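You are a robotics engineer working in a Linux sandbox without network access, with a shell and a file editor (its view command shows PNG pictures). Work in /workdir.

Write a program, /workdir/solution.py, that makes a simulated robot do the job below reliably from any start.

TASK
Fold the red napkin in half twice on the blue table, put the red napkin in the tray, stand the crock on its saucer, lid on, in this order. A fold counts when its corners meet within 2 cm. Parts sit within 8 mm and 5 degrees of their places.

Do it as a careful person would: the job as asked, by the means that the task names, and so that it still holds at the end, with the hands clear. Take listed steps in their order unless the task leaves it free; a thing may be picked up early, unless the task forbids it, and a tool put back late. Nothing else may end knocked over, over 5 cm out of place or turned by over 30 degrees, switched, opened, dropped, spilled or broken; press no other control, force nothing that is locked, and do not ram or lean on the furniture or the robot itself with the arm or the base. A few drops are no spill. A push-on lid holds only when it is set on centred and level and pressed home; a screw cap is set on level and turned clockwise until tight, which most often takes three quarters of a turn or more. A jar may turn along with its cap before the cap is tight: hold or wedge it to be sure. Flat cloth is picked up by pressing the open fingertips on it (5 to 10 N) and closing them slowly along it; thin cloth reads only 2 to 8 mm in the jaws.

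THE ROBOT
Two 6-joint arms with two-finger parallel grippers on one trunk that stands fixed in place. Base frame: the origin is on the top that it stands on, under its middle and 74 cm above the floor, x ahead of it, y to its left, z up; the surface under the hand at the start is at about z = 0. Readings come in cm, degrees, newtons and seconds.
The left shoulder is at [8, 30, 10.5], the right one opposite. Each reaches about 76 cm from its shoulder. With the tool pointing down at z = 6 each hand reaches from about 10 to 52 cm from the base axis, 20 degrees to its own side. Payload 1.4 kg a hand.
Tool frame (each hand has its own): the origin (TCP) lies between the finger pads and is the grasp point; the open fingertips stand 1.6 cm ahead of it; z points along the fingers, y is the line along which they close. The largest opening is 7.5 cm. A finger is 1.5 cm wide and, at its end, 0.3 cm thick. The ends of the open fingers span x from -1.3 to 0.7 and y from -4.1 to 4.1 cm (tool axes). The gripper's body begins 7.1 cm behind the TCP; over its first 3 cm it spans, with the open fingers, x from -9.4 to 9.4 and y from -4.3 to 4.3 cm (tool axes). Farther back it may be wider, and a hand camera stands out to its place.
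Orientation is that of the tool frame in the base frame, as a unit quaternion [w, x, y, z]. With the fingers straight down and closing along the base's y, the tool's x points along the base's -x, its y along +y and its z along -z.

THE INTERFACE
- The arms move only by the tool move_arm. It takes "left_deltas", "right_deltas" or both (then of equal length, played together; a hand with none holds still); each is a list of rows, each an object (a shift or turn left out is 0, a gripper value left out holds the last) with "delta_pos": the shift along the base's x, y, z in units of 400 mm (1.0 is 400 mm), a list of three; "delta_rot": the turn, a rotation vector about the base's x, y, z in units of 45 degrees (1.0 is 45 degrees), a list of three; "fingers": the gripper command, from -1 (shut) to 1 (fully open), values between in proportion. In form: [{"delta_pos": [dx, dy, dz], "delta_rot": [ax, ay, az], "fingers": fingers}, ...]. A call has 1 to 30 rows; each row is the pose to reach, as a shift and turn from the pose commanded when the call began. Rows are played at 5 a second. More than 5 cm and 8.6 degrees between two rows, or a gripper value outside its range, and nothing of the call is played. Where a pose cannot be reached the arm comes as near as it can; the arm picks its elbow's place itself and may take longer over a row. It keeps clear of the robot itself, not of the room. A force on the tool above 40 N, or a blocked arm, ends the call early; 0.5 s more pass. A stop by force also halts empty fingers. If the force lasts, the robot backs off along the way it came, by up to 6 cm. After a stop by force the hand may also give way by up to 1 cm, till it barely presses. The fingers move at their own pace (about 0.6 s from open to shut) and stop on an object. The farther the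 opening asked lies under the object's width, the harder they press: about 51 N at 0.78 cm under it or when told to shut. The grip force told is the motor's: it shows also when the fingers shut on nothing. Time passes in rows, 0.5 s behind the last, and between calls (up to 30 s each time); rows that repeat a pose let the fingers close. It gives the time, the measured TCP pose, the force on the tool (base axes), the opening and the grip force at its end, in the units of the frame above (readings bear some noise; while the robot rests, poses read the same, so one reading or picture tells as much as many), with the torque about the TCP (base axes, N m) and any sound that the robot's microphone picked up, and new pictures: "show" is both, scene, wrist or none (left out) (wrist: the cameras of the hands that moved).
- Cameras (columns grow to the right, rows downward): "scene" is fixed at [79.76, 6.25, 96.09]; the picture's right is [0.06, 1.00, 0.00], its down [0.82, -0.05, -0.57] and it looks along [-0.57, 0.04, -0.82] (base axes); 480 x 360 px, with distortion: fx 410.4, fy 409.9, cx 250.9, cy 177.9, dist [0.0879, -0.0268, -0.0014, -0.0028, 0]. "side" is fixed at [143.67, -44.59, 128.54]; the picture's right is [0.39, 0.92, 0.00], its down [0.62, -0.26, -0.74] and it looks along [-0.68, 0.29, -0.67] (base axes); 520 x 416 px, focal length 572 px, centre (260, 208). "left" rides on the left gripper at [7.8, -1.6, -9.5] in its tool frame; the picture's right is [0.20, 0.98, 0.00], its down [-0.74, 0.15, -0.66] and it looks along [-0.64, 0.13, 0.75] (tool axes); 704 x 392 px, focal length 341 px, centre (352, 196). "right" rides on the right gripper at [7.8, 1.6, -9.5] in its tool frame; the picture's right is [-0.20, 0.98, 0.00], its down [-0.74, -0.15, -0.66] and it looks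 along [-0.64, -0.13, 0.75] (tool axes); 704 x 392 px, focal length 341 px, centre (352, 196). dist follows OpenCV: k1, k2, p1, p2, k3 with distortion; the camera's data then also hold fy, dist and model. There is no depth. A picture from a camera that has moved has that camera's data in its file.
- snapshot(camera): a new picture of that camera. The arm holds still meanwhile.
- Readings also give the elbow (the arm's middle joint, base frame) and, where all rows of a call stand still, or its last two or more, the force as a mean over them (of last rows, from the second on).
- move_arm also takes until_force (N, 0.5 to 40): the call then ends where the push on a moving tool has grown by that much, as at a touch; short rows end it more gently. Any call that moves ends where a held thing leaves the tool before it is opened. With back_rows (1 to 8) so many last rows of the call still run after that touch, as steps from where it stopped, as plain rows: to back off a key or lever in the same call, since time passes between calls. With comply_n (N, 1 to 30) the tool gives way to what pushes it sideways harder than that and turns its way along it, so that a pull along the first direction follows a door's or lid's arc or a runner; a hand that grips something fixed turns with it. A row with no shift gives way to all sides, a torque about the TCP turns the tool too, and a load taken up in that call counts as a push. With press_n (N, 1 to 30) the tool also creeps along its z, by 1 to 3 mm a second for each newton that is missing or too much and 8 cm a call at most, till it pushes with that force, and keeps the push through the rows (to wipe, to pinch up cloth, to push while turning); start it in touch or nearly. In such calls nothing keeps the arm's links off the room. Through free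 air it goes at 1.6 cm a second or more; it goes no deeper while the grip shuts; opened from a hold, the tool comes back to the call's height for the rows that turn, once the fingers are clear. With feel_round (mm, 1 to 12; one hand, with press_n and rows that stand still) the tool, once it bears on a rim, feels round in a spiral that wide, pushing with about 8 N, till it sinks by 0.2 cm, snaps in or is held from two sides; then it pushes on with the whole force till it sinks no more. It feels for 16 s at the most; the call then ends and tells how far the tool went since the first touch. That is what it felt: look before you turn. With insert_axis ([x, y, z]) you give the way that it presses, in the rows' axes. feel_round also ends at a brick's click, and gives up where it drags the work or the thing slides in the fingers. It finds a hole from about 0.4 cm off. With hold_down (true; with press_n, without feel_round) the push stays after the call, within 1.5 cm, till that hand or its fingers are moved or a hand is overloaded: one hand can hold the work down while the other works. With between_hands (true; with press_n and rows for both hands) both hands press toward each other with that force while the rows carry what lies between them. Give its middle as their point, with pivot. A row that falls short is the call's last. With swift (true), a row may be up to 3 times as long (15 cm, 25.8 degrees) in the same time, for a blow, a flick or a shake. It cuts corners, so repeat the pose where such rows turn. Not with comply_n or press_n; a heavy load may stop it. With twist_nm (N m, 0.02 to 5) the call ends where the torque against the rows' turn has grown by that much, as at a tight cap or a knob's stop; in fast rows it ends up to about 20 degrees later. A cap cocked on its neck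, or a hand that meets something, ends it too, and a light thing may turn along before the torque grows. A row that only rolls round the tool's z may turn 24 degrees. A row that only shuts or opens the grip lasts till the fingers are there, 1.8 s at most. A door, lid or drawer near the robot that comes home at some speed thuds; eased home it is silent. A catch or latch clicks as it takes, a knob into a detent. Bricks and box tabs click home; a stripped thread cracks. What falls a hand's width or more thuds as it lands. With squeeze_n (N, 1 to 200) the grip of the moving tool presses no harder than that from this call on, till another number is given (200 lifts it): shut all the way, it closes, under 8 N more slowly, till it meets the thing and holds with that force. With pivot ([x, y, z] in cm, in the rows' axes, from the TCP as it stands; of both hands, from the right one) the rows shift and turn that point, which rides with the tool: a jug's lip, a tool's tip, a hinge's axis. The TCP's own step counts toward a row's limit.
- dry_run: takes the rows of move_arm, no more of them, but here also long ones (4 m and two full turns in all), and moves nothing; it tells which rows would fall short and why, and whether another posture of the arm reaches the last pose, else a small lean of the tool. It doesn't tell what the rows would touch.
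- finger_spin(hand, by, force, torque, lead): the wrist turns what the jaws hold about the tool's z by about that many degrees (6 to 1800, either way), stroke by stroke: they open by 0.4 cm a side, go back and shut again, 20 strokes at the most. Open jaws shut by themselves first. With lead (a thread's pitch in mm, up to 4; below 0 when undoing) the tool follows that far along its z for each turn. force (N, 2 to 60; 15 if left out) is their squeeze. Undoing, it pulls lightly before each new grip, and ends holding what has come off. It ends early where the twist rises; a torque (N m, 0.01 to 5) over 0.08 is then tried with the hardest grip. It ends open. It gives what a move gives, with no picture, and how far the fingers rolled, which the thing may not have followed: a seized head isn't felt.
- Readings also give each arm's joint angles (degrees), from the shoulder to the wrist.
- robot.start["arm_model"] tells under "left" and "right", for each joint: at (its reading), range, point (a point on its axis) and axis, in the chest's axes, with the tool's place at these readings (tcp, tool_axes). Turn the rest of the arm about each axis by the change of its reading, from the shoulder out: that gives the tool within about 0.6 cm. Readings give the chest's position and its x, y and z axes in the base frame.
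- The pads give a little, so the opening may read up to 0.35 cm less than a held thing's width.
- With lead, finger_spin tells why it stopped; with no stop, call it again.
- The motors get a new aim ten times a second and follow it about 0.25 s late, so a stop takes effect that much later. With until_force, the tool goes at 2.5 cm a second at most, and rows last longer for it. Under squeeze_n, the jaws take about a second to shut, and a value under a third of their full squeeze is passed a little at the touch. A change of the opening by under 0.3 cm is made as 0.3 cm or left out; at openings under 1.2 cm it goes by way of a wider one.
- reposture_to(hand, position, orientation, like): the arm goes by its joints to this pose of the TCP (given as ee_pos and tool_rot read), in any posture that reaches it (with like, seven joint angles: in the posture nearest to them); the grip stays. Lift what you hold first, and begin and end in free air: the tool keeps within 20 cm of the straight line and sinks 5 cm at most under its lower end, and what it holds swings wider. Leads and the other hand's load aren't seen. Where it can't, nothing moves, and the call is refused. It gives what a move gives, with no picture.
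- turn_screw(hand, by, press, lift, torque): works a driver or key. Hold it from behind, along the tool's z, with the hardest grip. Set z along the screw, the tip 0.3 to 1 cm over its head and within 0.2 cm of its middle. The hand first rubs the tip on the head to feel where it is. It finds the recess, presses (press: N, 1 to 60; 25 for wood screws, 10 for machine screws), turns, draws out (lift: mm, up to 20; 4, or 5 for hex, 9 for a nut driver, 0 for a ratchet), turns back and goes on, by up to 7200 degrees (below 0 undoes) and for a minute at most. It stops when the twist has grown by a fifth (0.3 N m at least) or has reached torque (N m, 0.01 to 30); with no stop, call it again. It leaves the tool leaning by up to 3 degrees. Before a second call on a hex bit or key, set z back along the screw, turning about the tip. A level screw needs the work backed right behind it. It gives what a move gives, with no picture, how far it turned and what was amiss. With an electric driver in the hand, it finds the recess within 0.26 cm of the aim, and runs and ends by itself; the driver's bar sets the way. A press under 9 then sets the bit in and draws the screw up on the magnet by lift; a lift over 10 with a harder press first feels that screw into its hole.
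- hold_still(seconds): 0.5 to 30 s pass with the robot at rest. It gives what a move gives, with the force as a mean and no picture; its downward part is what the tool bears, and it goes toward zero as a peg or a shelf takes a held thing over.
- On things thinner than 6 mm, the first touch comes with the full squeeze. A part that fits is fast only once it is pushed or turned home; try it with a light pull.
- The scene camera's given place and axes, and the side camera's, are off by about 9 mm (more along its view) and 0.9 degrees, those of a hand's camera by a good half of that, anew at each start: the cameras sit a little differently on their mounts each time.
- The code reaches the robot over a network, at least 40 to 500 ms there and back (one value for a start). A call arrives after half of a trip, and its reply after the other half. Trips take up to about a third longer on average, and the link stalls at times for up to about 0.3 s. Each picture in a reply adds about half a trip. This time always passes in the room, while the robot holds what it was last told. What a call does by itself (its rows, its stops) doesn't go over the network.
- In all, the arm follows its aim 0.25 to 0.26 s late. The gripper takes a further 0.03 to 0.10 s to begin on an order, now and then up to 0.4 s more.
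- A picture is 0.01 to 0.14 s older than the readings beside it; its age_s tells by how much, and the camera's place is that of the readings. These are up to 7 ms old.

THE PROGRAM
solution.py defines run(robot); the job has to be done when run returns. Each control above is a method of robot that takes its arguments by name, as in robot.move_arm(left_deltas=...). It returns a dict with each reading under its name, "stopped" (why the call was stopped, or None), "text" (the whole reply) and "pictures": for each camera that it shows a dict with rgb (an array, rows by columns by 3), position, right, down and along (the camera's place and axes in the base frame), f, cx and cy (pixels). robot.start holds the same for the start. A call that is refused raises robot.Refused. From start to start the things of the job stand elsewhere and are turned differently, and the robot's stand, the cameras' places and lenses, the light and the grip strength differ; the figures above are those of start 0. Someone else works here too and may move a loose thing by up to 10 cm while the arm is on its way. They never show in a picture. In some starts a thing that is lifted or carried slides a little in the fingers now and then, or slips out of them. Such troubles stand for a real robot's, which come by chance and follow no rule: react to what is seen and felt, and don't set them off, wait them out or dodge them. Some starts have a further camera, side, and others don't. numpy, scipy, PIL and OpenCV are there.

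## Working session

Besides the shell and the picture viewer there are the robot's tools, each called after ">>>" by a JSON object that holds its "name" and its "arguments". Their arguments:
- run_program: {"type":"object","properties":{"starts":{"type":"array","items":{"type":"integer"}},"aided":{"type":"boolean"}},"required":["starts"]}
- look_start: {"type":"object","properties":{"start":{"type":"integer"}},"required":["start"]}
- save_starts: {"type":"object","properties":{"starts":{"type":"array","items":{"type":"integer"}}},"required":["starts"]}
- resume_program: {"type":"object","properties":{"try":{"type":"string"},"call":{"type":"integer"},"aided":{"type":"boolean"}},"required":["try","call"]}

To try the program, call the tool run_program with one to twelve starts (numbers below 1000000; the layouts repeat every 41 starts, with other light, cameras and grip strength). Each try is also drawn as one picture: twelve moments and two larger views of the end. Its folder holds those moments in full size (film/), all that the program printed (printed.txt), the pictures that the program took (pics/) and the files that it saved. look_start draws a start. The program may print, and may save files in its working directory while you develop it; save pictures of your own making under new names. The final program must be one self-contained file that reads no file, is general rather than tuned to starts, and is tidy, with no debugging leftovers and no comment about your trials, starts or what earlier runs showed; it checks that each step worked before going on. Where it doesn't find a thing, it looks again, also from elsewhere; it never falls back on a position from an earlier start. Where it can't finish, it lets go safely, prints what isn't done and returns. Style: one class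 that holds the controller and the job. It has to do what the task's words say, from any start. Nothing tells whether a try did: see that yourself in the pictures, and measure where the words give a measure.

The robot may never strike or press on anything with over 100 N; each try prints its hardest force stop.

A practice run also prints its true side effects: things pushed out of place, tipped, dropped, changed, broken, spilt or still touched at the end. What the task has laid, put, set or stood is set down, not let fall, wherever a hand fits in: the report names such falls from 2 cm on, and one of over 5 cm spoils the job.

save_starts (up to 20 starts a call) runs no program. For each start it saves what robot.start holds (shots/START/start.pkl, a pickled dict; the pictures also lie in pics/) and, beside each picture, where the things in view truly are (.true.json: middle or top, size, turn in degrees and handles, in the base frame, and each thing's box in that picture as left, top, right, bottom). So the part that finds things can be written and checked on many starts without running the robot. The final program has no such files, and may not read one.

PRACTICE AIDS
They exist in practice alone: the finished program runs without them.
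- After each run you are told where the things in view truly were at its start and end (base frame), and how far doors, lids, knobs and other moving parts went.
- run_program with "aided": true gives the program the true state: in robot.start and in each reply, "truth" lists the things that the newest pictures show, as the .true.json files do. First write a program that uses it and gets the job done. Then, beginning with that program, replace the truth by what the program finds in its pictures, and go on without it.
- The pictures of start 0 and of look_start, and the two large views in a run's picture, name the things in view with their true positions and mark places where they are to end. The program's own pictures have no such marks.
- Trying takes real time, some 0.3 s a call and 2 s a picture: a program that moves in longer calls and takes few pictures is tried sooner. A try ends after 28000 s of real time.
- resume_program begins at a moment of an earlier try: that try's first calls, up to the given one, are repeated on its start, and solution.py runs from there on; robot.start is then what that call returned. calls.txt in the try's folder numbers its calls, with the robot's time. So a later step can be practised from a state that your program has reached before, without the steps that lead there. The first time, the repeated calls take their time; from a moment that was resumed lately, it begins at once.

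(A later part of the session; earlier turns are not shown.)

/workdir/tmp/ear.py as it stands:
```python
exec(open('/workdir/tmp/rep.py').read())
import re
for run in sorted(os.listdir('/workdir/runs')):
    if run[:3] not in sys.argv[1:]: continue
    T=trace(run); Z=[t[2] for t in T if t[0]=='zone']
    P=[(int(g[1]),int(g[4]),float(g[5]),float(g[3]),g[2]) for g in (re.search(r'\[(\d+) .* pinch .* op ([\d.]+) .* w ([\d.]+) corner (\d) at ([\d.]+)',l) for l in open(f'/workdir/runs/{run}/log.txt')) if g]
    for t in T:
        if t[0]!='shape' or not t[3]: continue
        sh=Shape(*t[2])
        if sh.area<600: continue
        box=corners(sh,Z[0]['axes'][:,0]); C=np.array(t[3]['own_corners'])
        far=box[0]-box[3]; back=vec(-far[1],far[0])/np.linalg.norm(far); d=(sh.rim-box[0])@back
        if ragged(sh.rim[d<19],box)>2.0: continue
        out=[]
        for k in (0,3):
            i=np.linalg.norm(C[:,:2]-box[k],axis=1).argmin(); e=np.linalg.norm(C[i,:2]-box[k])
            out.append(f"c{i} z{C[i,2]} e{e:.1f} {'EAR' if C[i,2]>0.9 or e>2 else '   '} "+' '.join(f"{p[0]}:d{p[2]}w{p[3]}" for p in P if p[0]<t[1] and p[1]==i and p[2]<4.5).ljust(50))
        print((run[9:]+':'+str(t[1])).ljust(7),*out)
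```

View /workdir/tmp/m.png

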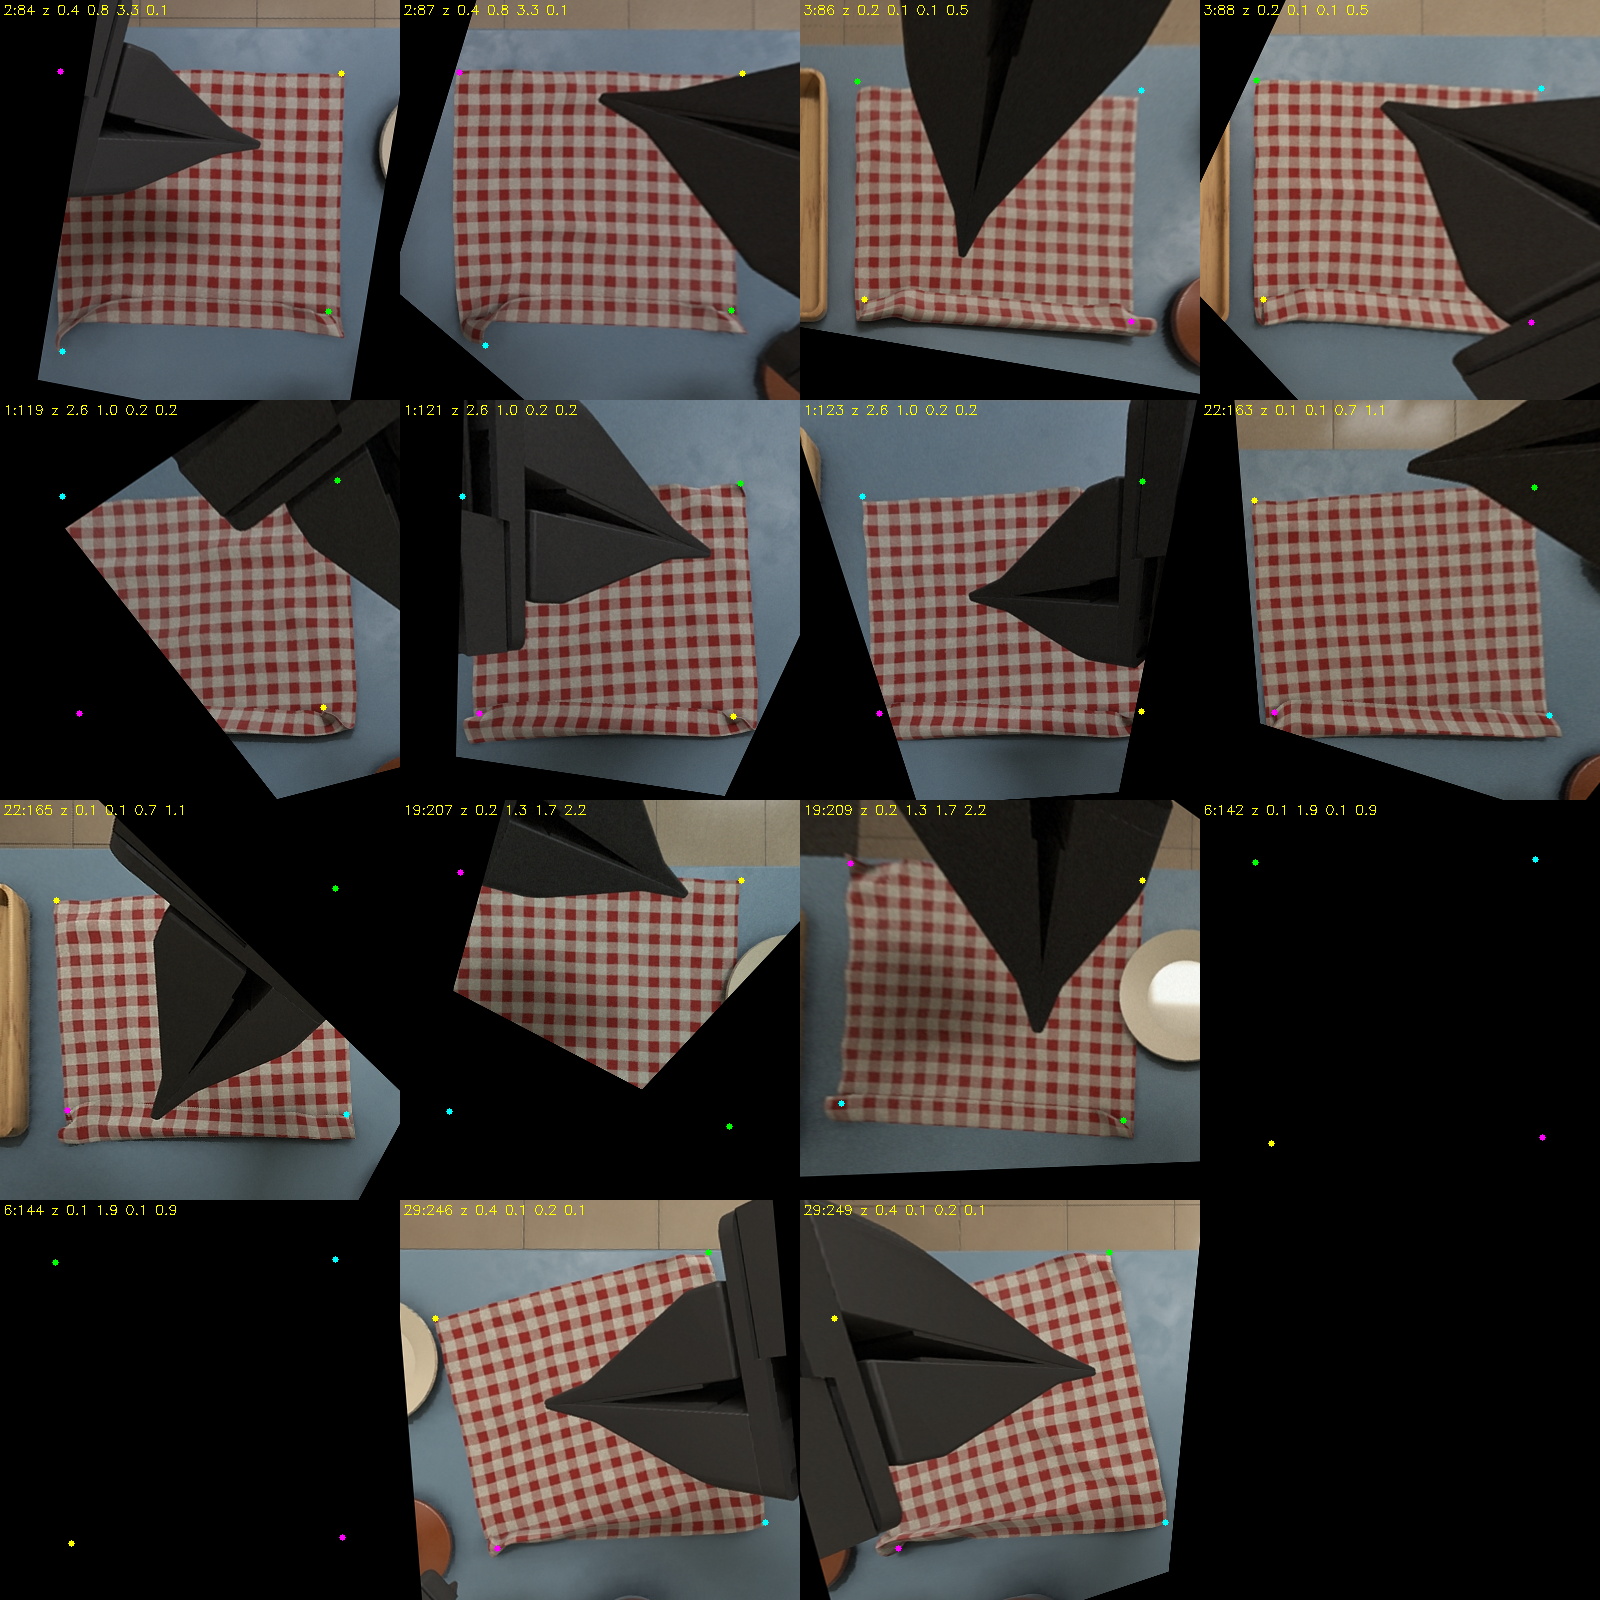

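```bash
cd /workdir; python3 tmp/ear.py 014 011 | cut -c1-150 | sed 's/   */  /g'; for r in runs/012* runs/013*; do echo $r; head -2 $r/log.txt | cut -c1-150; tail -1 $r/log.txt; stat -c '%y %n' $r/* | sort | sed -n '1p;$p'; done
```

```text
1:111  c2 z0.2 e0.3  c1 z1.0 e0.5 EAR 33:d3.5w0.22 55:d2.7w0.7  
1:123  c2 z0.2 e0.4  c1 z1.0 e0.9 EAR 33:d3.5w0.22 55:d2.7w0.7  
1:145  c3 z0.1 e2.7 EAR 70:d1.3w0.18  c0 z1.5 e1.5 EAR 88:d1.8w0.0 94:d2.2w0.2  
1:158  c3 z0.1 e2.6 EAR 70:d1.3w0.18  c0 z1.5 e1.2 EAR 88:d1.8w0.0 94:d2.2w0.2  
11:79  c1 z0.1 e0.4  c0 z0.1 e0.4  
11:104  c1 z0.1 e0.4  c0 z0.1 e1.4  86:d4.3w0.0  
13:92  c3 z0.1 e0.6  c0 z0.7 e0.7  
13:102  c3 z0.1 e0.5  c0 z0.7 e0.5  
13:176  c3 z1.5 e3.8 EAR 109:d0.2w0.19 135:d2.2w0.23  c2 z0.9 e0.5  60:d3.4w0.08  
13:186  c3 z1.6 e3.9 EAR 109:d0.2w0.19 135:d2.2w0.23  c2 z0.9 e0.4  60:d3.4w0.08  
13:263  c3 z1.1 e1.9 EAR 109:d0.2w0.19 135:d2.2w0.23 193:d1.6w0.23 219:d1.6w0.3 c0 z2.9 e1.3 EAR 109:d3.9w0.0 165:d0.9w0.19  
19:199  c3 z2.2 e2.9 EAR 33:d0.9w0.2 108:d1.9w0.2 156:d1.3w0.2  c0 z0.2 e1.1  63:d4.0w0.0 133:d4.4w0.0  
19:209  c3 z2.2 e2.4 EAR 33:d0.9w0.2 108:d1.9w0.2 156:d1.3w0.2  c0 z0.2 e0.5  63:d4.0w0.0 133:d4.4w0.0  
2:79  c3 z0.1 e0.9  c0 z0.4 e0.5  
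2:87  c3 z0.1 e0.7  c0 z0.4 e0.3  
2:109  c2 z0.6 e0.7  68:d1.0w0.19  c1 z0.9 e1.0  50:d0.4w0.19  
2:216  c1 z0.6 e1.8  50:d0.4w0.19 116:d0.6w0.21 145:d4.0w0.21  c2 z0.1 e0.4  68:d1.0w0.19 116:d3.6w0.0  
2:226  c1 z0.6 e1.7  50:d0.4w0.19 116:d0.6w0.21 145:d4.0w0.21  c2 z0.1 e0.2  68:d1.0w0.19 116:d3.6w0.0  
22:94  c3 z0.1 e4.4 EAR  c0 z0.4 e0.2  
22:111  c3 z1.5 e1.9 EAR  c2 z0.1 e1.1  62:d2.9w0.09 83:d1.8w0.17  
22:143  c3 z1.5 e2.0 EAR  c2 z0.1 e0.4  62:d2.9w0.09 83:d1.8w0.17  
22:165  c0 z0.1 e0.6  100:d0.6w0.18 128:d1.7w0.23  c1 z0.1 e0.4  44:d0.8w0.18 128:d2.8w0.17  
22:185  c3 z1.5 e2.1 EAR 150:d1.7w0.22  c2 z0.1 e0.9  62:d2.9w0.09 83:d1.8w0.17 150:d0.7w0.2  
29:77  c1 z0.1 e0.7  c2 z0.7 e0.3  30:d1.4w0.06  
29:154  c1 z1.7 e1.3 EAR 83:d1.9w0.2  c0 z0.1 e0.9  62:d0.7w0.17 109:d3.4w0.26  
29:162  c1 z1.7 e1.1 EAR 83:d1.9w0.2  c0 z0.1 e0.4  62:d0.7w0.17 109:d3.4w0.26  
29:241  c0 z0.4 e2.7 EAR 62:d0.7w0.17 109:d3.4w0.26 169:d3.5w0.0  c1 z0.1 e1.2  83:d1.9w0.2 169:d1.4w0.17 196:d0.9w0.2  
29:249  c0 z0.4 e0.2  62:d0.7w0.17 109:d3.4w0.26 169:d3.5w0.0  c1 z0.1 e0.7  83:d1.9w0.2 169:d1.4w0.17 196:d0.9w0.2  
3:78  c1 z0.1 e0.3  31:d3.5w0.17  c2 z0.1 e1.1  
3:88  c1 z0.1 e0.4  31:d3.5w0.17  c2 z0.1 e0.4  
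6:144  c1 z1.9 e1.9 EAR 58:d2.2w0.18  c2 z0.1 e0.5  
6:169  c0 z0.1 e2.9 EAR 91:d3.1w0.0 121:d3.6w0.0 127:d2.6w0.15  c3 z1.3 e0.8 EAR 73:d1.5w0.2 121:d1.2w0.24  
6:246  c2 z0.1 e1.1  152:d0.4w0.09 206:d2.2w0.19  c1 z0.1 e5.4 EAR 58:d2.2w0.18 152:d2.1w0.17  
6:254  c2 z0.1 e1.2  152:d0.4w0.09 206:d2.2w0.19  c1 z0.1 e5.4 EAR 58:d2.2w0.18 152:d2.1w0.17  
9:204  c0 z0.2 e0.8  c1 z0.1 e0.3  71:d3.2w0.0 78:d4.2w0.14  
9:232  c3 z0.1 e3.9 EAR 98:d4.0w0.14 179:d1.9w0.18  c2 z0.1 e0.1  37:d3.0w0.14 116:d1.4w0.14 161:d1.2w0.18  
9:264  c0 z0.1 e1.3  212:d2.6w0.0 219:d1.5w0.18  c1 z0.1 e0.7  71:d3.2w0.0 78:d4.2w0.14 212:d0.3w0.18  
runs/012_start5
[0 165s] resume 011_start5:83 0
[5 170s]    nap [[51.8, -6.8, 0.1], [21.9, -3.6, 0.9], [22.3, 25.5, 0.5], [53.5, 24.8, 0.1]] 0.98 1.0
[54 264s] real 402
1970-01-01 00:00:00.000000000 +0000 runs/012_start5/calls.txt
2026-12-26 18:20:44.737961281 +0000 runs/012_start5/film
runs/013_start5
[0 159s] resume 011_start5:80 1
[5 166s]    nap [[51.8, -6.8, 0.1], [21.9, -3.6, 0.9], [22.3, 25.5, 0.5], [53.5, 24.8, 0.1]] 0.98 1.0
[53 250s] real 296
1970-01-01 00:00:00.000000000 +0000 runs/013_start5/calls.txt
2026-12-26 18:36:35.689996037 +0000 runs/013_start5/film
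```

```bash
cd /workdir; for r in runs/009* runs/010* runs/011*; do echo -n "${r:5}: "; grep -o '\]\] 0\.[789][0-9]* ' $r/log.txt | cut -c4- | uniq | tr -d '\n'; echo; done; sed -n 1,60p runs/011_start5/log.txt | cut -c1-210; cat dev/x6.py
```

```text
009_start0: 
009_start1: 
009_start100: 
009_start13: 
009_start18: 
009_start20: 
009_start21: 
009_start22: 
009_start25: 
009_start34: 
009_start59: 
009_start6: 
010_start0: 
010_start1: 
010_start11: 
010_start13: 
010_start18: 
010_start2: 0.82 0.81 
010_start21: 
010_start22: 
010_start3: 
010_start34: 
010_start4: 
010_start5: 
011_start0: 0.73 
011_start1: 
011_start11: 0.79 0.78 0.75 0.7 
011_start13: 0.73 
011_start18: 
011_start2: 0.8 
011_start21: 0.84 0.77 
011_start22: 0.81 
011_start3: 
011_start34: 
011_start4: 0.85 0.89 
011_start5: 0.85 0.98 0.94 
[21 36s] errors [ 0.26  0.12 -0.08  1.77 -1.26  3.42  0.13 -0.37 -0.12  0.16 -0.29 -0.07  0.01 -0.05 -0.11] [-0.06  0.12  0.01 -2.44  0.36  0.08 -0.19  0.27 -0.44 -0.05 -0.44 -0.14 -0.06  0.04  0.09]
[21 36s] place err saucer [-0.16  0.02] lid [-0.19 -0.02] crock [0.11 0.06] tray [-0.32 -0.07] yaw 0.19097296490395915
[21 36s] zone [38.5 10.5  0. ] 0.0 left pinch 1.0 4
[35 64s] TAKE heap 0 [21.5   6.25] [22.58  8.36  0.14] left w 0.22 corner 3 at 4.9
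[36 69s]    nap [[42.3, -13.3, 20.1], [37.0, -8.3, 4.3], [45.1, -10.3, 15.5], [40.0, -14.0, 44.1]] 0.13 44.3
[37 72s]    nap [[35.0, 13.7, 1.3], [35.5, 0.4, 0.5], [40.2, 13.3, 0.1], [37.2, 27.3, 12.1]] 0.36 12.9
[48 97s] TAKE tip 0 [35.75  0.75] [35.5   2.13  0.39] right w 0.19 corner 1 at 0.4
[50 102s]    stretch 31.66190431411228 31.1 [[0.0, 0.0, -0.4], [1.3, 2.8, -2.4]] [0.22, 0.19]
[51 103s]    stretch 36.16190431411228 34.8 [[2.8, -3.1, 1.2], [-5.5, -0.2, -9.6]] [0.22, 0.19]
[52 105s]    stretch 40.66190431411228 36.9 [[0.6, -5.6, 0.0], [3.1, 6.5, 3.1]] [0.22, 0.19]
[52 105s] span 37.15602302567724 right w 0.19 corner 1 at 0.8 left w 0.22 corner 3 at 4.7
[52 105s]    nap [[47.6, 9.3, 27.8], [41.7, -8.3, 33.2], [45.2, 11.2, 15.0], [45.4, 28.2, 36.4]] 0.28 37.1
[54 108s]    nap [[64.2, 11.2, 19.0], [56.8, -7.4, 28.4], [62.1, 11.3, 9.8], [60.1, 27.4, 32.0]] 0.27 32.4
[55 112s]    nap [[35.6, 12.0, 0.1], [25.5, -7.3, 3.9], [44.1, 12.5, 1.3], [29.6, 26.3, 5.4]] 0.46 6.7
[60 117s] area 603.75 0.57
[66 130s] TAKE side0 0 [44. 11.] [43.05 11.1  -0.04] left w 0.16 corner 2 at 2.2
[68 136s]    stretch 26.955620010401432 26.0 [[-1.3, -1.4, -2.3], [-7.7, -3.7, -10.9]] [0.16, 0.19]
[69 138s]    stretch 31.455620010401432 26.9 [[-4.3, -4.7, -6.3], [-0.9, 4.3, -2.7]] [0.16, 0.19]
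[69 138s] span 27.190087960053166 right w 0.19 corner 1 at 0.8 left w 0.16 corner 2 at 2.6
[69 138s]    nap [[41.5, -5.6, 3.6], [41.4, -5.7, 33.3], [40.3, 21.7, 35.0], [40.8, 23.7, 4.6]] 0.06 35.5
[71 142s]    nap [[60.3, -3.8, 2.3], [61.2, -3.3, 31.6], [59.6, 22.9, 32.4], [60.4, 26.7, 3.7]] 0.09 34.0
[72 146s]    nap [[51.9, -6.7, 0.1], [25.8, -3.1, 2.5], [24.8, 23.4, 3.7], [53.6, 24.9, 0.1]] 0.85 3.7
[77 151s] area 891.375 0.88
[79 156s]    nap [[51.8, -6.8, 0.1], [21.9, -3.6, 0.9], [22.3, 25.5, 0.5], [53.5, 24.8, 0.1]] 0.98 1.0
[84 165s] END area 967.1875 0.98 [[21.01964001226183, -5.262979909271059], [51.8528213899531, -7.055607900175038], [53.127661060308554, 24.809001928863047], [22.273523897645514, 25.666060911209392]]
[85 169s] stance left [-0.68  0.74  0.  ] [ 0.  0. -1.] [ 0.68 -0.74]
[85 169s] stance right [0.3  0.95 0.  ] [ 0.  0. -1.] [0.74 0.68]
[89 174s]    ! move_arm ['stops so far: 1, the hardest at 40 N', 'stopped in row 1 (left hand): the force on the tool passed its limit at 40 N (the readings are from after the stop); the commanded pose is now t
[90 176s]    ! move_arm ['stops so far: 1, the hardest at 40 N']
[91 178s]    ! move_arm ['stops so far: 1, the hardest at 40 N']
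[91 180s] TAKE fold {'left': array([22.96, 24.69,  0.04]), 'right': array([21.77, -4.38,  0.46])} left w 0.0 corner 2 at 3.3 right w 0.0 corner 1 at 2.9
[91 180s]    nap [[51.6, -6.5, 0.1], [21.3, -4.2, 0.8], [23.0, 24.7, 0.1], [53.0, 25.0, 0.1]] 0.98 0.8
[92 180s]    ! move_arm ['stops so far: 1, the hardest at 40 N']
[93 184s]    ! move_arm ['stops so far: 1, the hardest at 40 N']
[94 185s]    ! move_arm ['stops so far: 1, the hardest at 40 N']
[94 186s] placed [array([52.31, 24.07,  1.17]), array([51.36, -6.33,  1.24])] [array([52.4 , 24.12,  1.3 ]), array([51.19, -6.31,  1.3 ])]
[94 186s]    nap [[51.6, -6.5, 0.1], [21.3, -4.2, 0.8], [23.0, 24.7, 0.1], [53.0, 25.0, 0.1]] 0.98 0.8
[97 186s]    ! move_arm ['stops so far: 1, the hardest at 40 N']
[98 190s]    ! move_arm ['stops so far: 1, the hardest at 40 N']
[98 191s]    nap [[51.6, -6.5, 0.1], [21.3, -4.2, 0.8], [23.0, 24.7, 0.1], [53.0, 25.0, 0.1]] 0.98 0.8
[99 191s]    ! move_arm ['stops so far: 1, the hardest at 40 N']
[102 193s]    ! move_arm ['stops so far: 1, the hardest at 40 N']
[104 198s]    ! move_arm ['stops so far: 1, the hardest at 40 N']
[106 202s]    ! move_arm ['stops so far: 1, the hardest at 40 N']
[107 207s] FOLD1 976.3125 [[20.19134323242287, -5.383257404278683], [51.84895936145366, -6.205534440236915], [53.003329250533, 24.96261279092184], [21.76493949257214, 25.77400581880184]]
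[107 207s]    nap [[51.6, -6.5, 0.1], [21.3, -4.2, 0.8], [23.0, 24.7, 0.1], [53.0, 25.0, 0.1]] 0.98 0.8
[108 207s]    ! move_arm ['stops so far: 1, the hardest at 40 N']
[109 212s]    ! move_arm ['stops so far: 1, the hardest at 40 N']
[110 214s]    ! move_arm ['stops so far: 1, the hardest at 40 N']
[111 216s]    ! move_arm ['stops so far: 1, the hardest at 40 N']
[112 217s]    ! move_arm ['stops so far: 1, the hardest at 40 N']
[113 218s]    ! move_arm ['stops so far: 1, the hardest at 40 N']
[114 221s]    ! move_arm ['stops so far: 1, the hardest at 40 N']
[114 222s] TAKE fold2 [40.42 24.09 -0.12] [0.04 1.   0.  ] [ 0.  0. -1.] 0.19
[114 222s]    nap [[52.0, -4.3, 0.1], [21.9, -2.7, 0.8], [22.0, 27.8, 0.1], [51.5, 27.3, 0.1]] 0.94 3.6
[115 222s]    ! move_arm ['stops so far: 1, the hardest at 40 N']
[116 227s]    ! move_arm ['stops so far: 1, the hardest at 40 N']
[117 228s]    ! move_arm ['stops so far: 1, the hardest at 40 N']
[117 229s] placed [39.26 -4.95  2.05] [39.23 -4.88  1.8 ]
[117 229s]    nap [[52.2, -4.5, 0.1], [21.9, -2.8, 0.8], [29.8, 8.4, 0.8], [42.2, 3.0, 0.5]] 0.44 3.5

def experiment(j):
    j.survey(); j.report_places(); j.plan_zone()
    N, F = j.near, j.far
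    k = int(abs(j.truth["red napkin"]["centre"][0]) * 10) % 3
    inset, opening = [(1.0, 4), (1.5, 4), (0.6, 4.5)][k]
    j.log("zone", j.middle, heading(j.axes[:, 0]), N, "pinch", inset, opening)
    lies = lambda: j.truth["red napkin"]["lies_open"]

    def take(h, shape, point, tag, inset=inset):
        picture(j, shape, tag, [point])
        for attempt in range(2):
            s = j.take(h, shape, point, inset + attempt, opening + 1.5 * attempt)
            j.log("TAKE", tag, attempt, point, s, offs(j, h))
            if s is not None:
                return s
        raise Unfinished("pinch")

    def lay2(span):
        turns = {h: j.radial(h, j.at(-5, 14, 0, h)) for h in HANDS}
        here = {h: j.tip(h) for h in HANDS}
        pair = lambda u, z, s: {F: j.at(u, 14 if s < 28 else s / 2, z, F), N: j.at(u, (14 if s < 28 else s / 2) - s, z, F)}
        ways = [{h: vec(*(0.95 * here[h] + 0.05 * here[OTHER[h]])[:2], 16) for h in HANDS}, pair(4, 33, span - 2)]
        j.carry({h: [w[h] for w in ways] for h in HANDS}, turns)
        span = j.stretch((ways[1][F] + ways[1][N]) / 2, turns, span + 2) + 0.3
        j.log("span", span, offs(j, F), offs(j, N)); j.nap(); j.look("scene")
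        deep = 29 if span < 34 else 25
        far = -14 + deep + 9
        while np.linalg.norm(pair(far, 0, span)[F][:2] - BASE[F]) > 66: far -= 1
        j.carry({h: [pair(far, deep + 3, span)[h]] for h in HANDS}, turns, rest=3); j.nap()
        ways = [pair(far - 3, deep - 1, span), pair(-13, 1.5 if span < 32 else 3.5, span)]
        j.carry({h: [w[h] for w in ways] for h in HANDS}, turns, step=3.0); j.nap()
        return span

    j.swing({F: REST[F]})
    shape = j.map_napkin([N], disc(j.places["napkin"], 10))
    c = shape.cells(); c = c[j.clearance(c) > 3]
    take(N, shape, c[np.linalg.norm(c - shape.cells().mean(0), axis=1).argmax()], "heap", 2.0)
    top, end = j.at(2, 24, 40, F), j.at(-4, -20, 9, F)
    here = j.tip(N)
    j.carry({N: [vec(*(0.7 * here + 0.3 * j.middle)[:2], 25), j.at(2, 10, 45, F), top]}, {N: j.radial(N, top)}, rest=3); j.nap()
    j.carry({N: [end]}, {N: tool(heading(top - end) * 0.6 + heading(end[:2] - BASE[N]) * 0.4, 25)}); j.nap()
    way = unit((top - end)[:2])
    shape = j.map_napkin([F], disc(j.at(0, 5, 0, F), 9), lambda xy: (xy - end[:2]) @ way > 15)
    c = shape.cells()
    a = take(F, shape, c[(c @ way).argmax()], "tip")
    span = np.linalg.norm(a - end)
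    for round_ in range(4):
        span = lay2(span)
        j.let_go([N])
        a, axis = j.tip(F)[:2], j.axes[:2, 1]
        shape = j.map_napkin([N], disc(j.at(6, 0, 0, F), 15), lambda xy: (xy - a) @ j.axes[:2, 0] > 12)
        j.log("area", shape.area(), lies())
        if lies() > 0.85:
            picture(j, shape, "flat")
            break
        c = shape.cells() - a
        c = c[np.linalg.norm(c, axis=1) < 30.5]
        p = take(N, shape, a + c[(c @ j.axes[:2, 0]).argmax()], f"side{round_}")
        span = np.linalg.norm(p[:2] - a)
    j.let_go([F]); j.nap()
    shape = j.map_napkin([F, N], disc(j.middle, 19)); box = shape.corners(); picture(j, shape, "end", box)
    j.log("END area", shape.area(), lies(), box.tolist())
    if lies() < 0.9:
        return
    order = lambda box: {(h, u): box[np.argmax((box - box.mean(0)) @ (j.at(u, 1, 0, h) - j.middle)[:2])] for h in HANDS for u in (-1, 1)}
    K = order(box)
    grips = {}
    j.swing(dict(REST))
    for h in HANDS:
        inward = unit(box.mean(0) - K[h, -1])
        grips[h] = (K[h, -1] + inset * inward, j.stance(h, K[h, -1] + inset * inward, inward, opening))
        j.log("stance", h, grips[h][1][:, 1], grips[h][1][:, 2], inward)
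    spots = j.pinch(grips, opening)
    j.log("TAKE fold", spots, offs(j, "left"), offs(j, "right")); j.nap()
    ways = {}
    for h in HANDS:
        goal = K[h, 1] + inset * unit(box.mean(0) - K[h, 1])
        ways[h] = [vec(*(spots[h][:2] + (goal - spots[h][:2]) * s), z) for s, z in ((0.15, 7), (0.4, 12), (0.65, 11), (0.9, 4.5), (1, 1.3))]
    j.carry(ways, {h: grips[h][1] for h in HANDS}, step=2.5)
    j.settle({h: (ways[h][-1] - 1.6 * j.pose(h)[1][:, 2], j.true(h, j.aimed(h))[1]) for h in HANDS}, tries=2)
    j.log("placed", [j.tip(h) for h in HANDS], [w[-1] for w in ways.values()]); j.nap(); j.look("left"); j.look("right")
    j.let_go(HANDS, 3.0); j.nap()
    shape = j.map_napkin([F, N], disc(j.at(7, 0, 0, F), 16)); box = shape.corners(); picture(j, shape, "fold1", box)
    j.log("FOLD1", shape.area(), box.tolist()); j.nap()
    j.swing({F: REST[F]})
    K = order(box)
    a, b = (0.6 * K[h, 1] + 0.4 * K[h, -1] for h in HANDS)
    way = unit(b - a)
    R = j.stance(N, a + inset * way, way, opening + 1, keen=3)
    spot = j.pinch({N: (a + inset * way, R)}, opening + 1)[N]
    j.log("TAKE fold2", spot, R[:, 1], R[:, 2], j.width(N)); j.nap()
    goal = b - inset * way
    path = [vec(*(spot[:2] + (goal - spot[:2]) * s), z) for s, z in ((0.15, 7), (0.4, 12), (0.65, 11), (0.9, 5), (1, 1.8))]
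    j.carry({N: path}, {N: R}, step=2.5)
    j.settle({N: (path[-1] - 1.6 * j.pose(N)[1][:, 2], j.true(N, j.aimed(N))[1])}, tries=2)
    j.log("placed", j.tip(N), path[-1]); j.nap(); j.look("scene")
    j.let_go([N], 3.0); j.nap()
    shape = j.map_napkin([N, F], disc((b + box.mean(0)) / 2, 11)); box = shape.corners(); picture(j, shape, "fold2", box)
    j.log("FOLD2", shape.area(), box.tolist()); j.nap()
```

```bash
cd /workdir; cat dev/x7.py | sed -n 25,51p; grep -v '!' runs/013_start5/log.txt | cut -c1-170 | tail -22; grep -v '!' runs/012_start5/log.txt | cut -c1-170 | tail -14; ls runs/013_start5/pics runs/013_start5/film | grep png | tr '\n' ' '; sed -n '/fold_once/,$p' runs/015_start216/log.txt | cut -c1-200 | head -30
```

```text
    j.log("TAKE fold", spots, offs(j, "left"), offs(j, "right")); j.nap()
    arc = ((0.15, 7), (0.4, 12), (0.65, 11), (0.9, 4.5))
    ways = {h: [vec(*(spots[h][:2] + (goals[h] - spots[h][:2]) * s), z) for s, z in arc + ((1, 1.5),)] for h in HANDS}
    j.carry(ways, {h: grips[h][1] for h in HANDS}, step=2.5)
    j.settle({h: (ways[h][-1] - 1.6 * j.pose(h)[1][:, 2], j.true(h, j.aimed(h))[1]) for h in HANDS}, tries=2)
    j.log("placed", [j.tip(h) for h in HANDS], [w[-1] for w in ways.values()]); j.nap(); j.look("left"); j.look("right")
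    j.let_go(HANDS, 3.0); j.look("left"); j.look("right"); j.nap()
    shape = j.map_napkin([F, N], disc(j.at(7, 0, 0, F), 16)); box = shape.corners(); picture(j, shape, "fold1", box)
    j.log("FOLD1", shape.area(), np.round(box, 1).tolist()); j.nap()
    j.swing({F: REST[F]})
    K = order(box)
    a, b = (0.55 * K[h, 1] + 0.45 * K[h, -1] for h in HANDS)
    way = unit(b - a)
    inset, opening = 1.5, 6.0
    R = j.stance(N, a + inset * way, way, opening, keen=3)
    spot = j.pinch({N: (a + inset * way, R)}, opening)[N]
    j.look(N)
    j.log("TAKE fold2", spot, R[:, 1], R[:, 2], j.width(N)); j.nap()
    goal = b - inset * way
    path = [vec(*(spot[:2] + (goal - spot[:2]) * s), z) for s, z in arc + ((1, 2.0),)]
    j.carry({N: path[:3]}, {N: R}, step=2.5); j.nap(); j.look("scene"); j.look(N)
    j.carry({N: path[3:]}, {N: R}, step=2.0)
    j.settle({N: (path[-1] - 1.6 * j.pose(N)[1][:, 2], j.true(N, j.aimed(N))[1])}, tries=2)
    j.log("placed", j.tip(N), path[-1]); j.nap(); j.look(N)
    j.let_go([N], 3.0); j.nap()
    shape = j.map_napkin([N, F], disc((b + box.mean(0)) / 2, 11)); box = shape.corners(); picture(j, shape, "fold2", box)
    j.log("FOLD2", shape.area(), np.round(box, 1).tolist()); j.nap()
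[0 159s] resume 011_start5:80 1
[5 166s]    nap [[51.8, -6.8, 0.1], [21.9, -3.6, 0.9], [22.3, 25.5, 0.5], [53.5, 24.8, 0.1]] 0.98 1.0
[6 171s] stance left 2 6.0 [ 1.   -0.02  0.  ] [ 0.  0. -1.] [ 1.   -0.02]
[6 171s] stance right 0 6.0 [-0.75 -0.66  0.  ] [ 0.  0. -1.] [0.75 0.66]
[15 188s] TAKE fold {'left': array([24.06, 24.12, -0.07]), 'right': array([24.19, -1.6 ,  0.39])} left w 0.22 corner 2 at 1.4 right w 0.26 corner 1 at 0.2
[15 188s]    nap [[51.0, -6.3, 0.1], [23.3, -2.5, 2.2], [23.5, 25.7, 2.6], [51.2, 25.1, 0.1]] 0.92 4.0
[18 197s] placed [array([52.57, 23.13,  1.21]), array([51.79, -4.46,  1.32])] [array([52.48, 23.62,  1.5 ]), array([50.62, -5.47,  1.5 ])]
[18 197s]    nap [[55.3, -6.4, 0.1], [51.5, -4.4, 1.6], [52.7, 24.4, 1.4], [50.2, 24.5, 0.1]] 0.44 3.0
[25 203s]    nap [[55.3, -6.3, 0.1], [49.2, -5.5, 0.7], [52.2, 24.3, 0.5], [50.1, 24.6, 0.1]] 0.45 2.0
[30 212s] FOLD1 437.0 [[37.8, 23.0], [42.7, -9.3], [55.0, -7.0], [52.8, 24.7]]
[30 212s]    nap [[55.3, -6.3, 0.1], [49.2, -5.5, 0.7], [52.2, 24.3, 0.5], [50.1, 24.6, 0.1]] 0.45 2.0
[38 228s] TAKE fold2 [46.21 22.31 -0.08] [-0.11  0.99  0.  ] [ 0.  0. -1.] 0.29
[38 228s]    nap [[55.0, -4.0, 0.1], [49.1, -2.8, 0.7], [52.7, 26.9, 3.1], [49.9, 23.6, 2.7]] 0.43 5.0
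[39 232s]    nap [[55.0, -4.0, 0.1], [49.0, -2.9, 0.6], [53.8, 7.9, 13.1], [51.8, 5.0, 12.0]] 0.23 14.1
[44 238s] placed [49.54 -6.66  2.02] [49.3  -6.56  2.  ]
[44 238s]    nap [[55.2, -4.5, 0.1], [49.7, -4.6, 0.3], [54.7, -2.1, 3.1], [53.4, -5.2, 2.5]] 0.21 4.7
[48 244s]    nap [[55.2, -4.5, 0.1], [49.6, -4.6, 0.3], [58.0, -9.2, -2.6], [54.0, -8.6, 2.0]] 0.27 3.0
[53 250s] FOLD2 302.3125 [[40.4, 7.1], [42.7, -11.0], [61.9, -10.2], [55.7, 7.7]]
[53 250s]    nap [[55.2, -4.5, 0.1], [49.6, -4.6, 0.3], [58.0, -9.2, -2.6], [54.0, -8.6, 2.0]] 0.27 3.0
[53 250s] real 296
[18 205s] placed [array([52.14, 23.11,  1.51]), array([50.7 , -3.56,  1.46])] [array([52.28, 23.63,  1.5 ]), array([49.84, -4.59,  1.5 ])]
[18 205s]    nap [[54.5, -6.5, 0.1], [50.6, -3.4, 1.2], [52.4, 23.0, 1.6], [50.2, 24.5, 0.1]] 0.43 2.8
[25 212s]    nap [[54.5, -6.4, 0.1], [49.8, -3.5, 0.2], [51.5, 24.3, 1.9], [50.1, 24.6, 0.1]] 0.44 2.4
[32 224s] FOLD1 443.1875 [[37.4, 23.1], [41.6, -8.9], [53.7, -7.4], [53.2, 24.9]]
[32 224s]    nap [[54.5, -6.4, 0.1], [49.8, -3.5, 0.2], [51.5, 24.3, 1.9], [50.1, 24.6, 0.1]] 0.44 2.4
[39 242s] TAKE fold2 [46.35 22.17 -0.11] [-0.07  1.    0.  ] [ 0.  0. -1.] 0.42
[39 242s]    nap [[54.4, -4.7, 0.1], [49.5, -1.6, 0.2], [51.6, 23.4, 6.1], [49.9, 23.6, 2.8]] 0.4 6.1
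[40 246s]    nap [[54.4, -4.7, 0.1], [49.5, -1.7, 0.2], [50.4, 3.3, 14.6], [50.9, 4.9, 12.2]] 0.22 15.2
[45 252s] placed [48.23 -6.67  1.87] [48.15 -6.57  2.  ]
[45 252s]    nap [[54.7, -5.4, 0.1], [50.1, -2.5, 0.2], [51.4, -6.6, 5.1], [52.2, -5.4, 2.4]] 0.19 5.4
[49 258s]    nap [[54.7, -5.4, 0.1], [50.1, -2.4, 0.2], [52.8, -10.2, 0.3], [52.6, -9.7, 1.2]] 0.24 3.3
[54 264s] FOLD2 258.25 [[40.5, -10.0], [56.6, -10.4], [56.8, 6.5], [39.9, 8.1]]
[54 264s]    nap [[54.7, -5.4, 0.1], [50.1, -2.4, 0.2], [52.8, -10.2, 0.3], [52.6, -9.7, 1.2]] 0.24 3.3
[54 264s] real 402
00_0s.png 01_19s.png 02_36s.png 03_62s.png 04_82s.png 05_102s.png 06_122s.png 07_146s.png 08_171s.png 09_208s.png 10_232s.png 11_251s.png 106_right.png 107_scene.png 109_left.png 119_left.png 120_right.png 121_scene.png 125_left.png 126_right.png 131_left.png 132_right.png 134_right.png 135_scene.png 137_left.png 146_left.png 149_scene.png 150_left.png 154_left.png 160_left.png 161_scene.png 163_right.png [286 426s] > fold_once {r:([35.2, -15.6]) l:([31.5, 9.8])}
[294 440s]  pinch right [35.2, -15.6] at [ 35.64 -15.52   0.15] op 4.5 y [-1.0, -0.1, 0.0] z [0.0, 0.0, -1.0] w 0.17 corner 0 at 3.5
[294 440s]  pinch left [31.5, 9.8] at [31.37  9.92  0.09] op 4.5 y [1.0, 0.1, 0.0] z [0.0, 0.0, -1.0] w 0.17 corner 1 at 2.8
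[296 441s]     nap carry {l:[31.4, 10.0, 19.0] r:[35.5, -15.5, 19.1]} w [0.17, 0.17] [[33.2, -17.8, 5.3], [29.2, 10.0, 5.5], [32.4, 12.4, 5.0], [36.9, -16.9, 5.6]] 0.11 20.6 sides 28.1 29.6 | 4.0 3.8 
[298 444s]     nap carry {l:[53.6, 12.6, 18.8] r:[53.7, -12.8, 18.9]} w [0.17, 0.17] [[54.2, -15.4, 5.3], [53.3, 13.0, 5.1], [56.3, 14.9, 5.3], [56.2, -15.3, 6.4]] 0.13 20.6 sides 28.4 30.2 | 3.6 2.3 
[300 448s]     nap carry {l:[33.7, 13.0, 1.3] r:[33.7, -13.0, 1.4]} w [0.17, 0.17] [[47.1, -16.3, 0.1], [46.8, 14.0, 0.1], [47.7, 15.7, 0.1], [47.5, -15.6, 0.8]] 0.48 2.8 sides 30.3 31.3 | 1.9 1.1 dia
[300 448s]  let_go {'left': '[33.7, 13.0, 1.3]', 'right': '[33.7, -13.0, 1.4]'}
[300 448s]     nap held [[47.1, -16.3, 0.1], [46.8, 14.0, 0.1], [47.7, 15.7, 0.1], [47.5, -15.6, 0.8]] 0.48 2.8 sides 30.3 31.3 | 1.9 1.1 diag 32.0 29.6
[312 462s]  map area 499 box [[48.1, 15.9], [32.1, 15.4], [32.1, -15.5], [47.8, -16.5]] sides [16.03 30.86 15.71 32.41] blunt [0.58 0.37 0.38 0.94] ragged 0.38 uneven 1.40
[312 462s]     nap  [[47.2, -16.2, 0.1], [46.8, 14.1, 0.1], [47.7, 15.7, 0.1], [47.6, -15.5, 0.8]] 0.51 1.5 sides 30.3 31.2 | 1.8 1.1 diag 31.9 29.6
[312 462s]  neat True
[312 462s] < fold_once [[48.1, 15.9], [32.1, 15.4], [32.1, -15.5], [47.8, -16.5]]
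[312 462s] FOLD1 (np.float64(1.8), np.float64(31.9))
[312 462s] > fold_again [[48.1, 15.9], [32.1, 15.4], [32.1, -15.5], [47.8, -16.5]]
[320 480s]  pinch left [40.1, -0.2] at [39.78  0.08  0.34] op 5.5 y [0.0, 1.0, 0.0] z [0.2, -0.0, -1.0] w 0.2 corner 1 at 14.6
[322 482s]     nap carry {l:[40.1, -0.1, 19.3]} w [0.2] [[39.2, -9.0, 0.1], [37.9, 6.1, 0.1], [46.7, 1.4, 6.0], [43.1, -3.0, 3.2]] 0.16 20.8 sides 15.2 6.3 | 11.6 7.8 diag 14.1 10.9
[324 484s]     nap carry {l:[38.6, -14.2, 19.0]} w [0.2] [[39.1, -15.1, 0.1], [31.3, -3.8, 0.1], [46.2, -14.1, 5.8], [42.2, -17.5, 2.9]] 0.15 20.1 sides 13.7 6.0 | 19.0 4.8 diag 9.2 17.7
[326 487s]     nap carry {l:[38.4, 6.0, 0.9]} w [0.2] [[38.6, -13.6, 0.3], [31.1, -0.1, 0.1], [45.8, -5.6, 0.3], [38.7, -9.5, 2.3]] 0.23 4.1 sides 15.4 8.3 | 15.7 4.6 diag 10.8 12.3
[326 487s]  let_go {'left': '[38.4, 6.0, 0.9]'}
[326 487s]     nap held [[38.6, -13.6, 0.3], [31.1, -0.1, 0.1], [45.8, -5.6, 0.3], [38.7, -9.5, 2.3]] 0.23 4.1 sides 15.4 8.3 | 15.7 4.6 diag 10.8 12.3
[334 495s]  map area 221 box [[48.0, -1.2], [37.5, 10.2], [27.7, -4.1], [39.2, -13.4]] sides [15.51 17.3  14.84 15.13] blunt [2.99 3.43 1.01 0.81] ragged 2.13 uneven 12.52
[334 495s]     nap  [[38.4, -13.7, 0.1], [31.1, -0.1, 0.1], [46.0, -5.8, 0.2], [38.9, -10.0, 2.0]] 0.23 4.2 sides 15.4 8.4 | 16.0 4.2 diag 11.0 12.7
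[334 495s]  neat False
[334 495s] < fold_again [[39.2, -13.4], [48.0, -1.2], [37.5, 10.2], [27.7, -4.1]]
[334 495s] FOLD2 (np.float64(15.4), np.float64(16.0))
[334 495s] > put_down
[336 498s] real 2797
```

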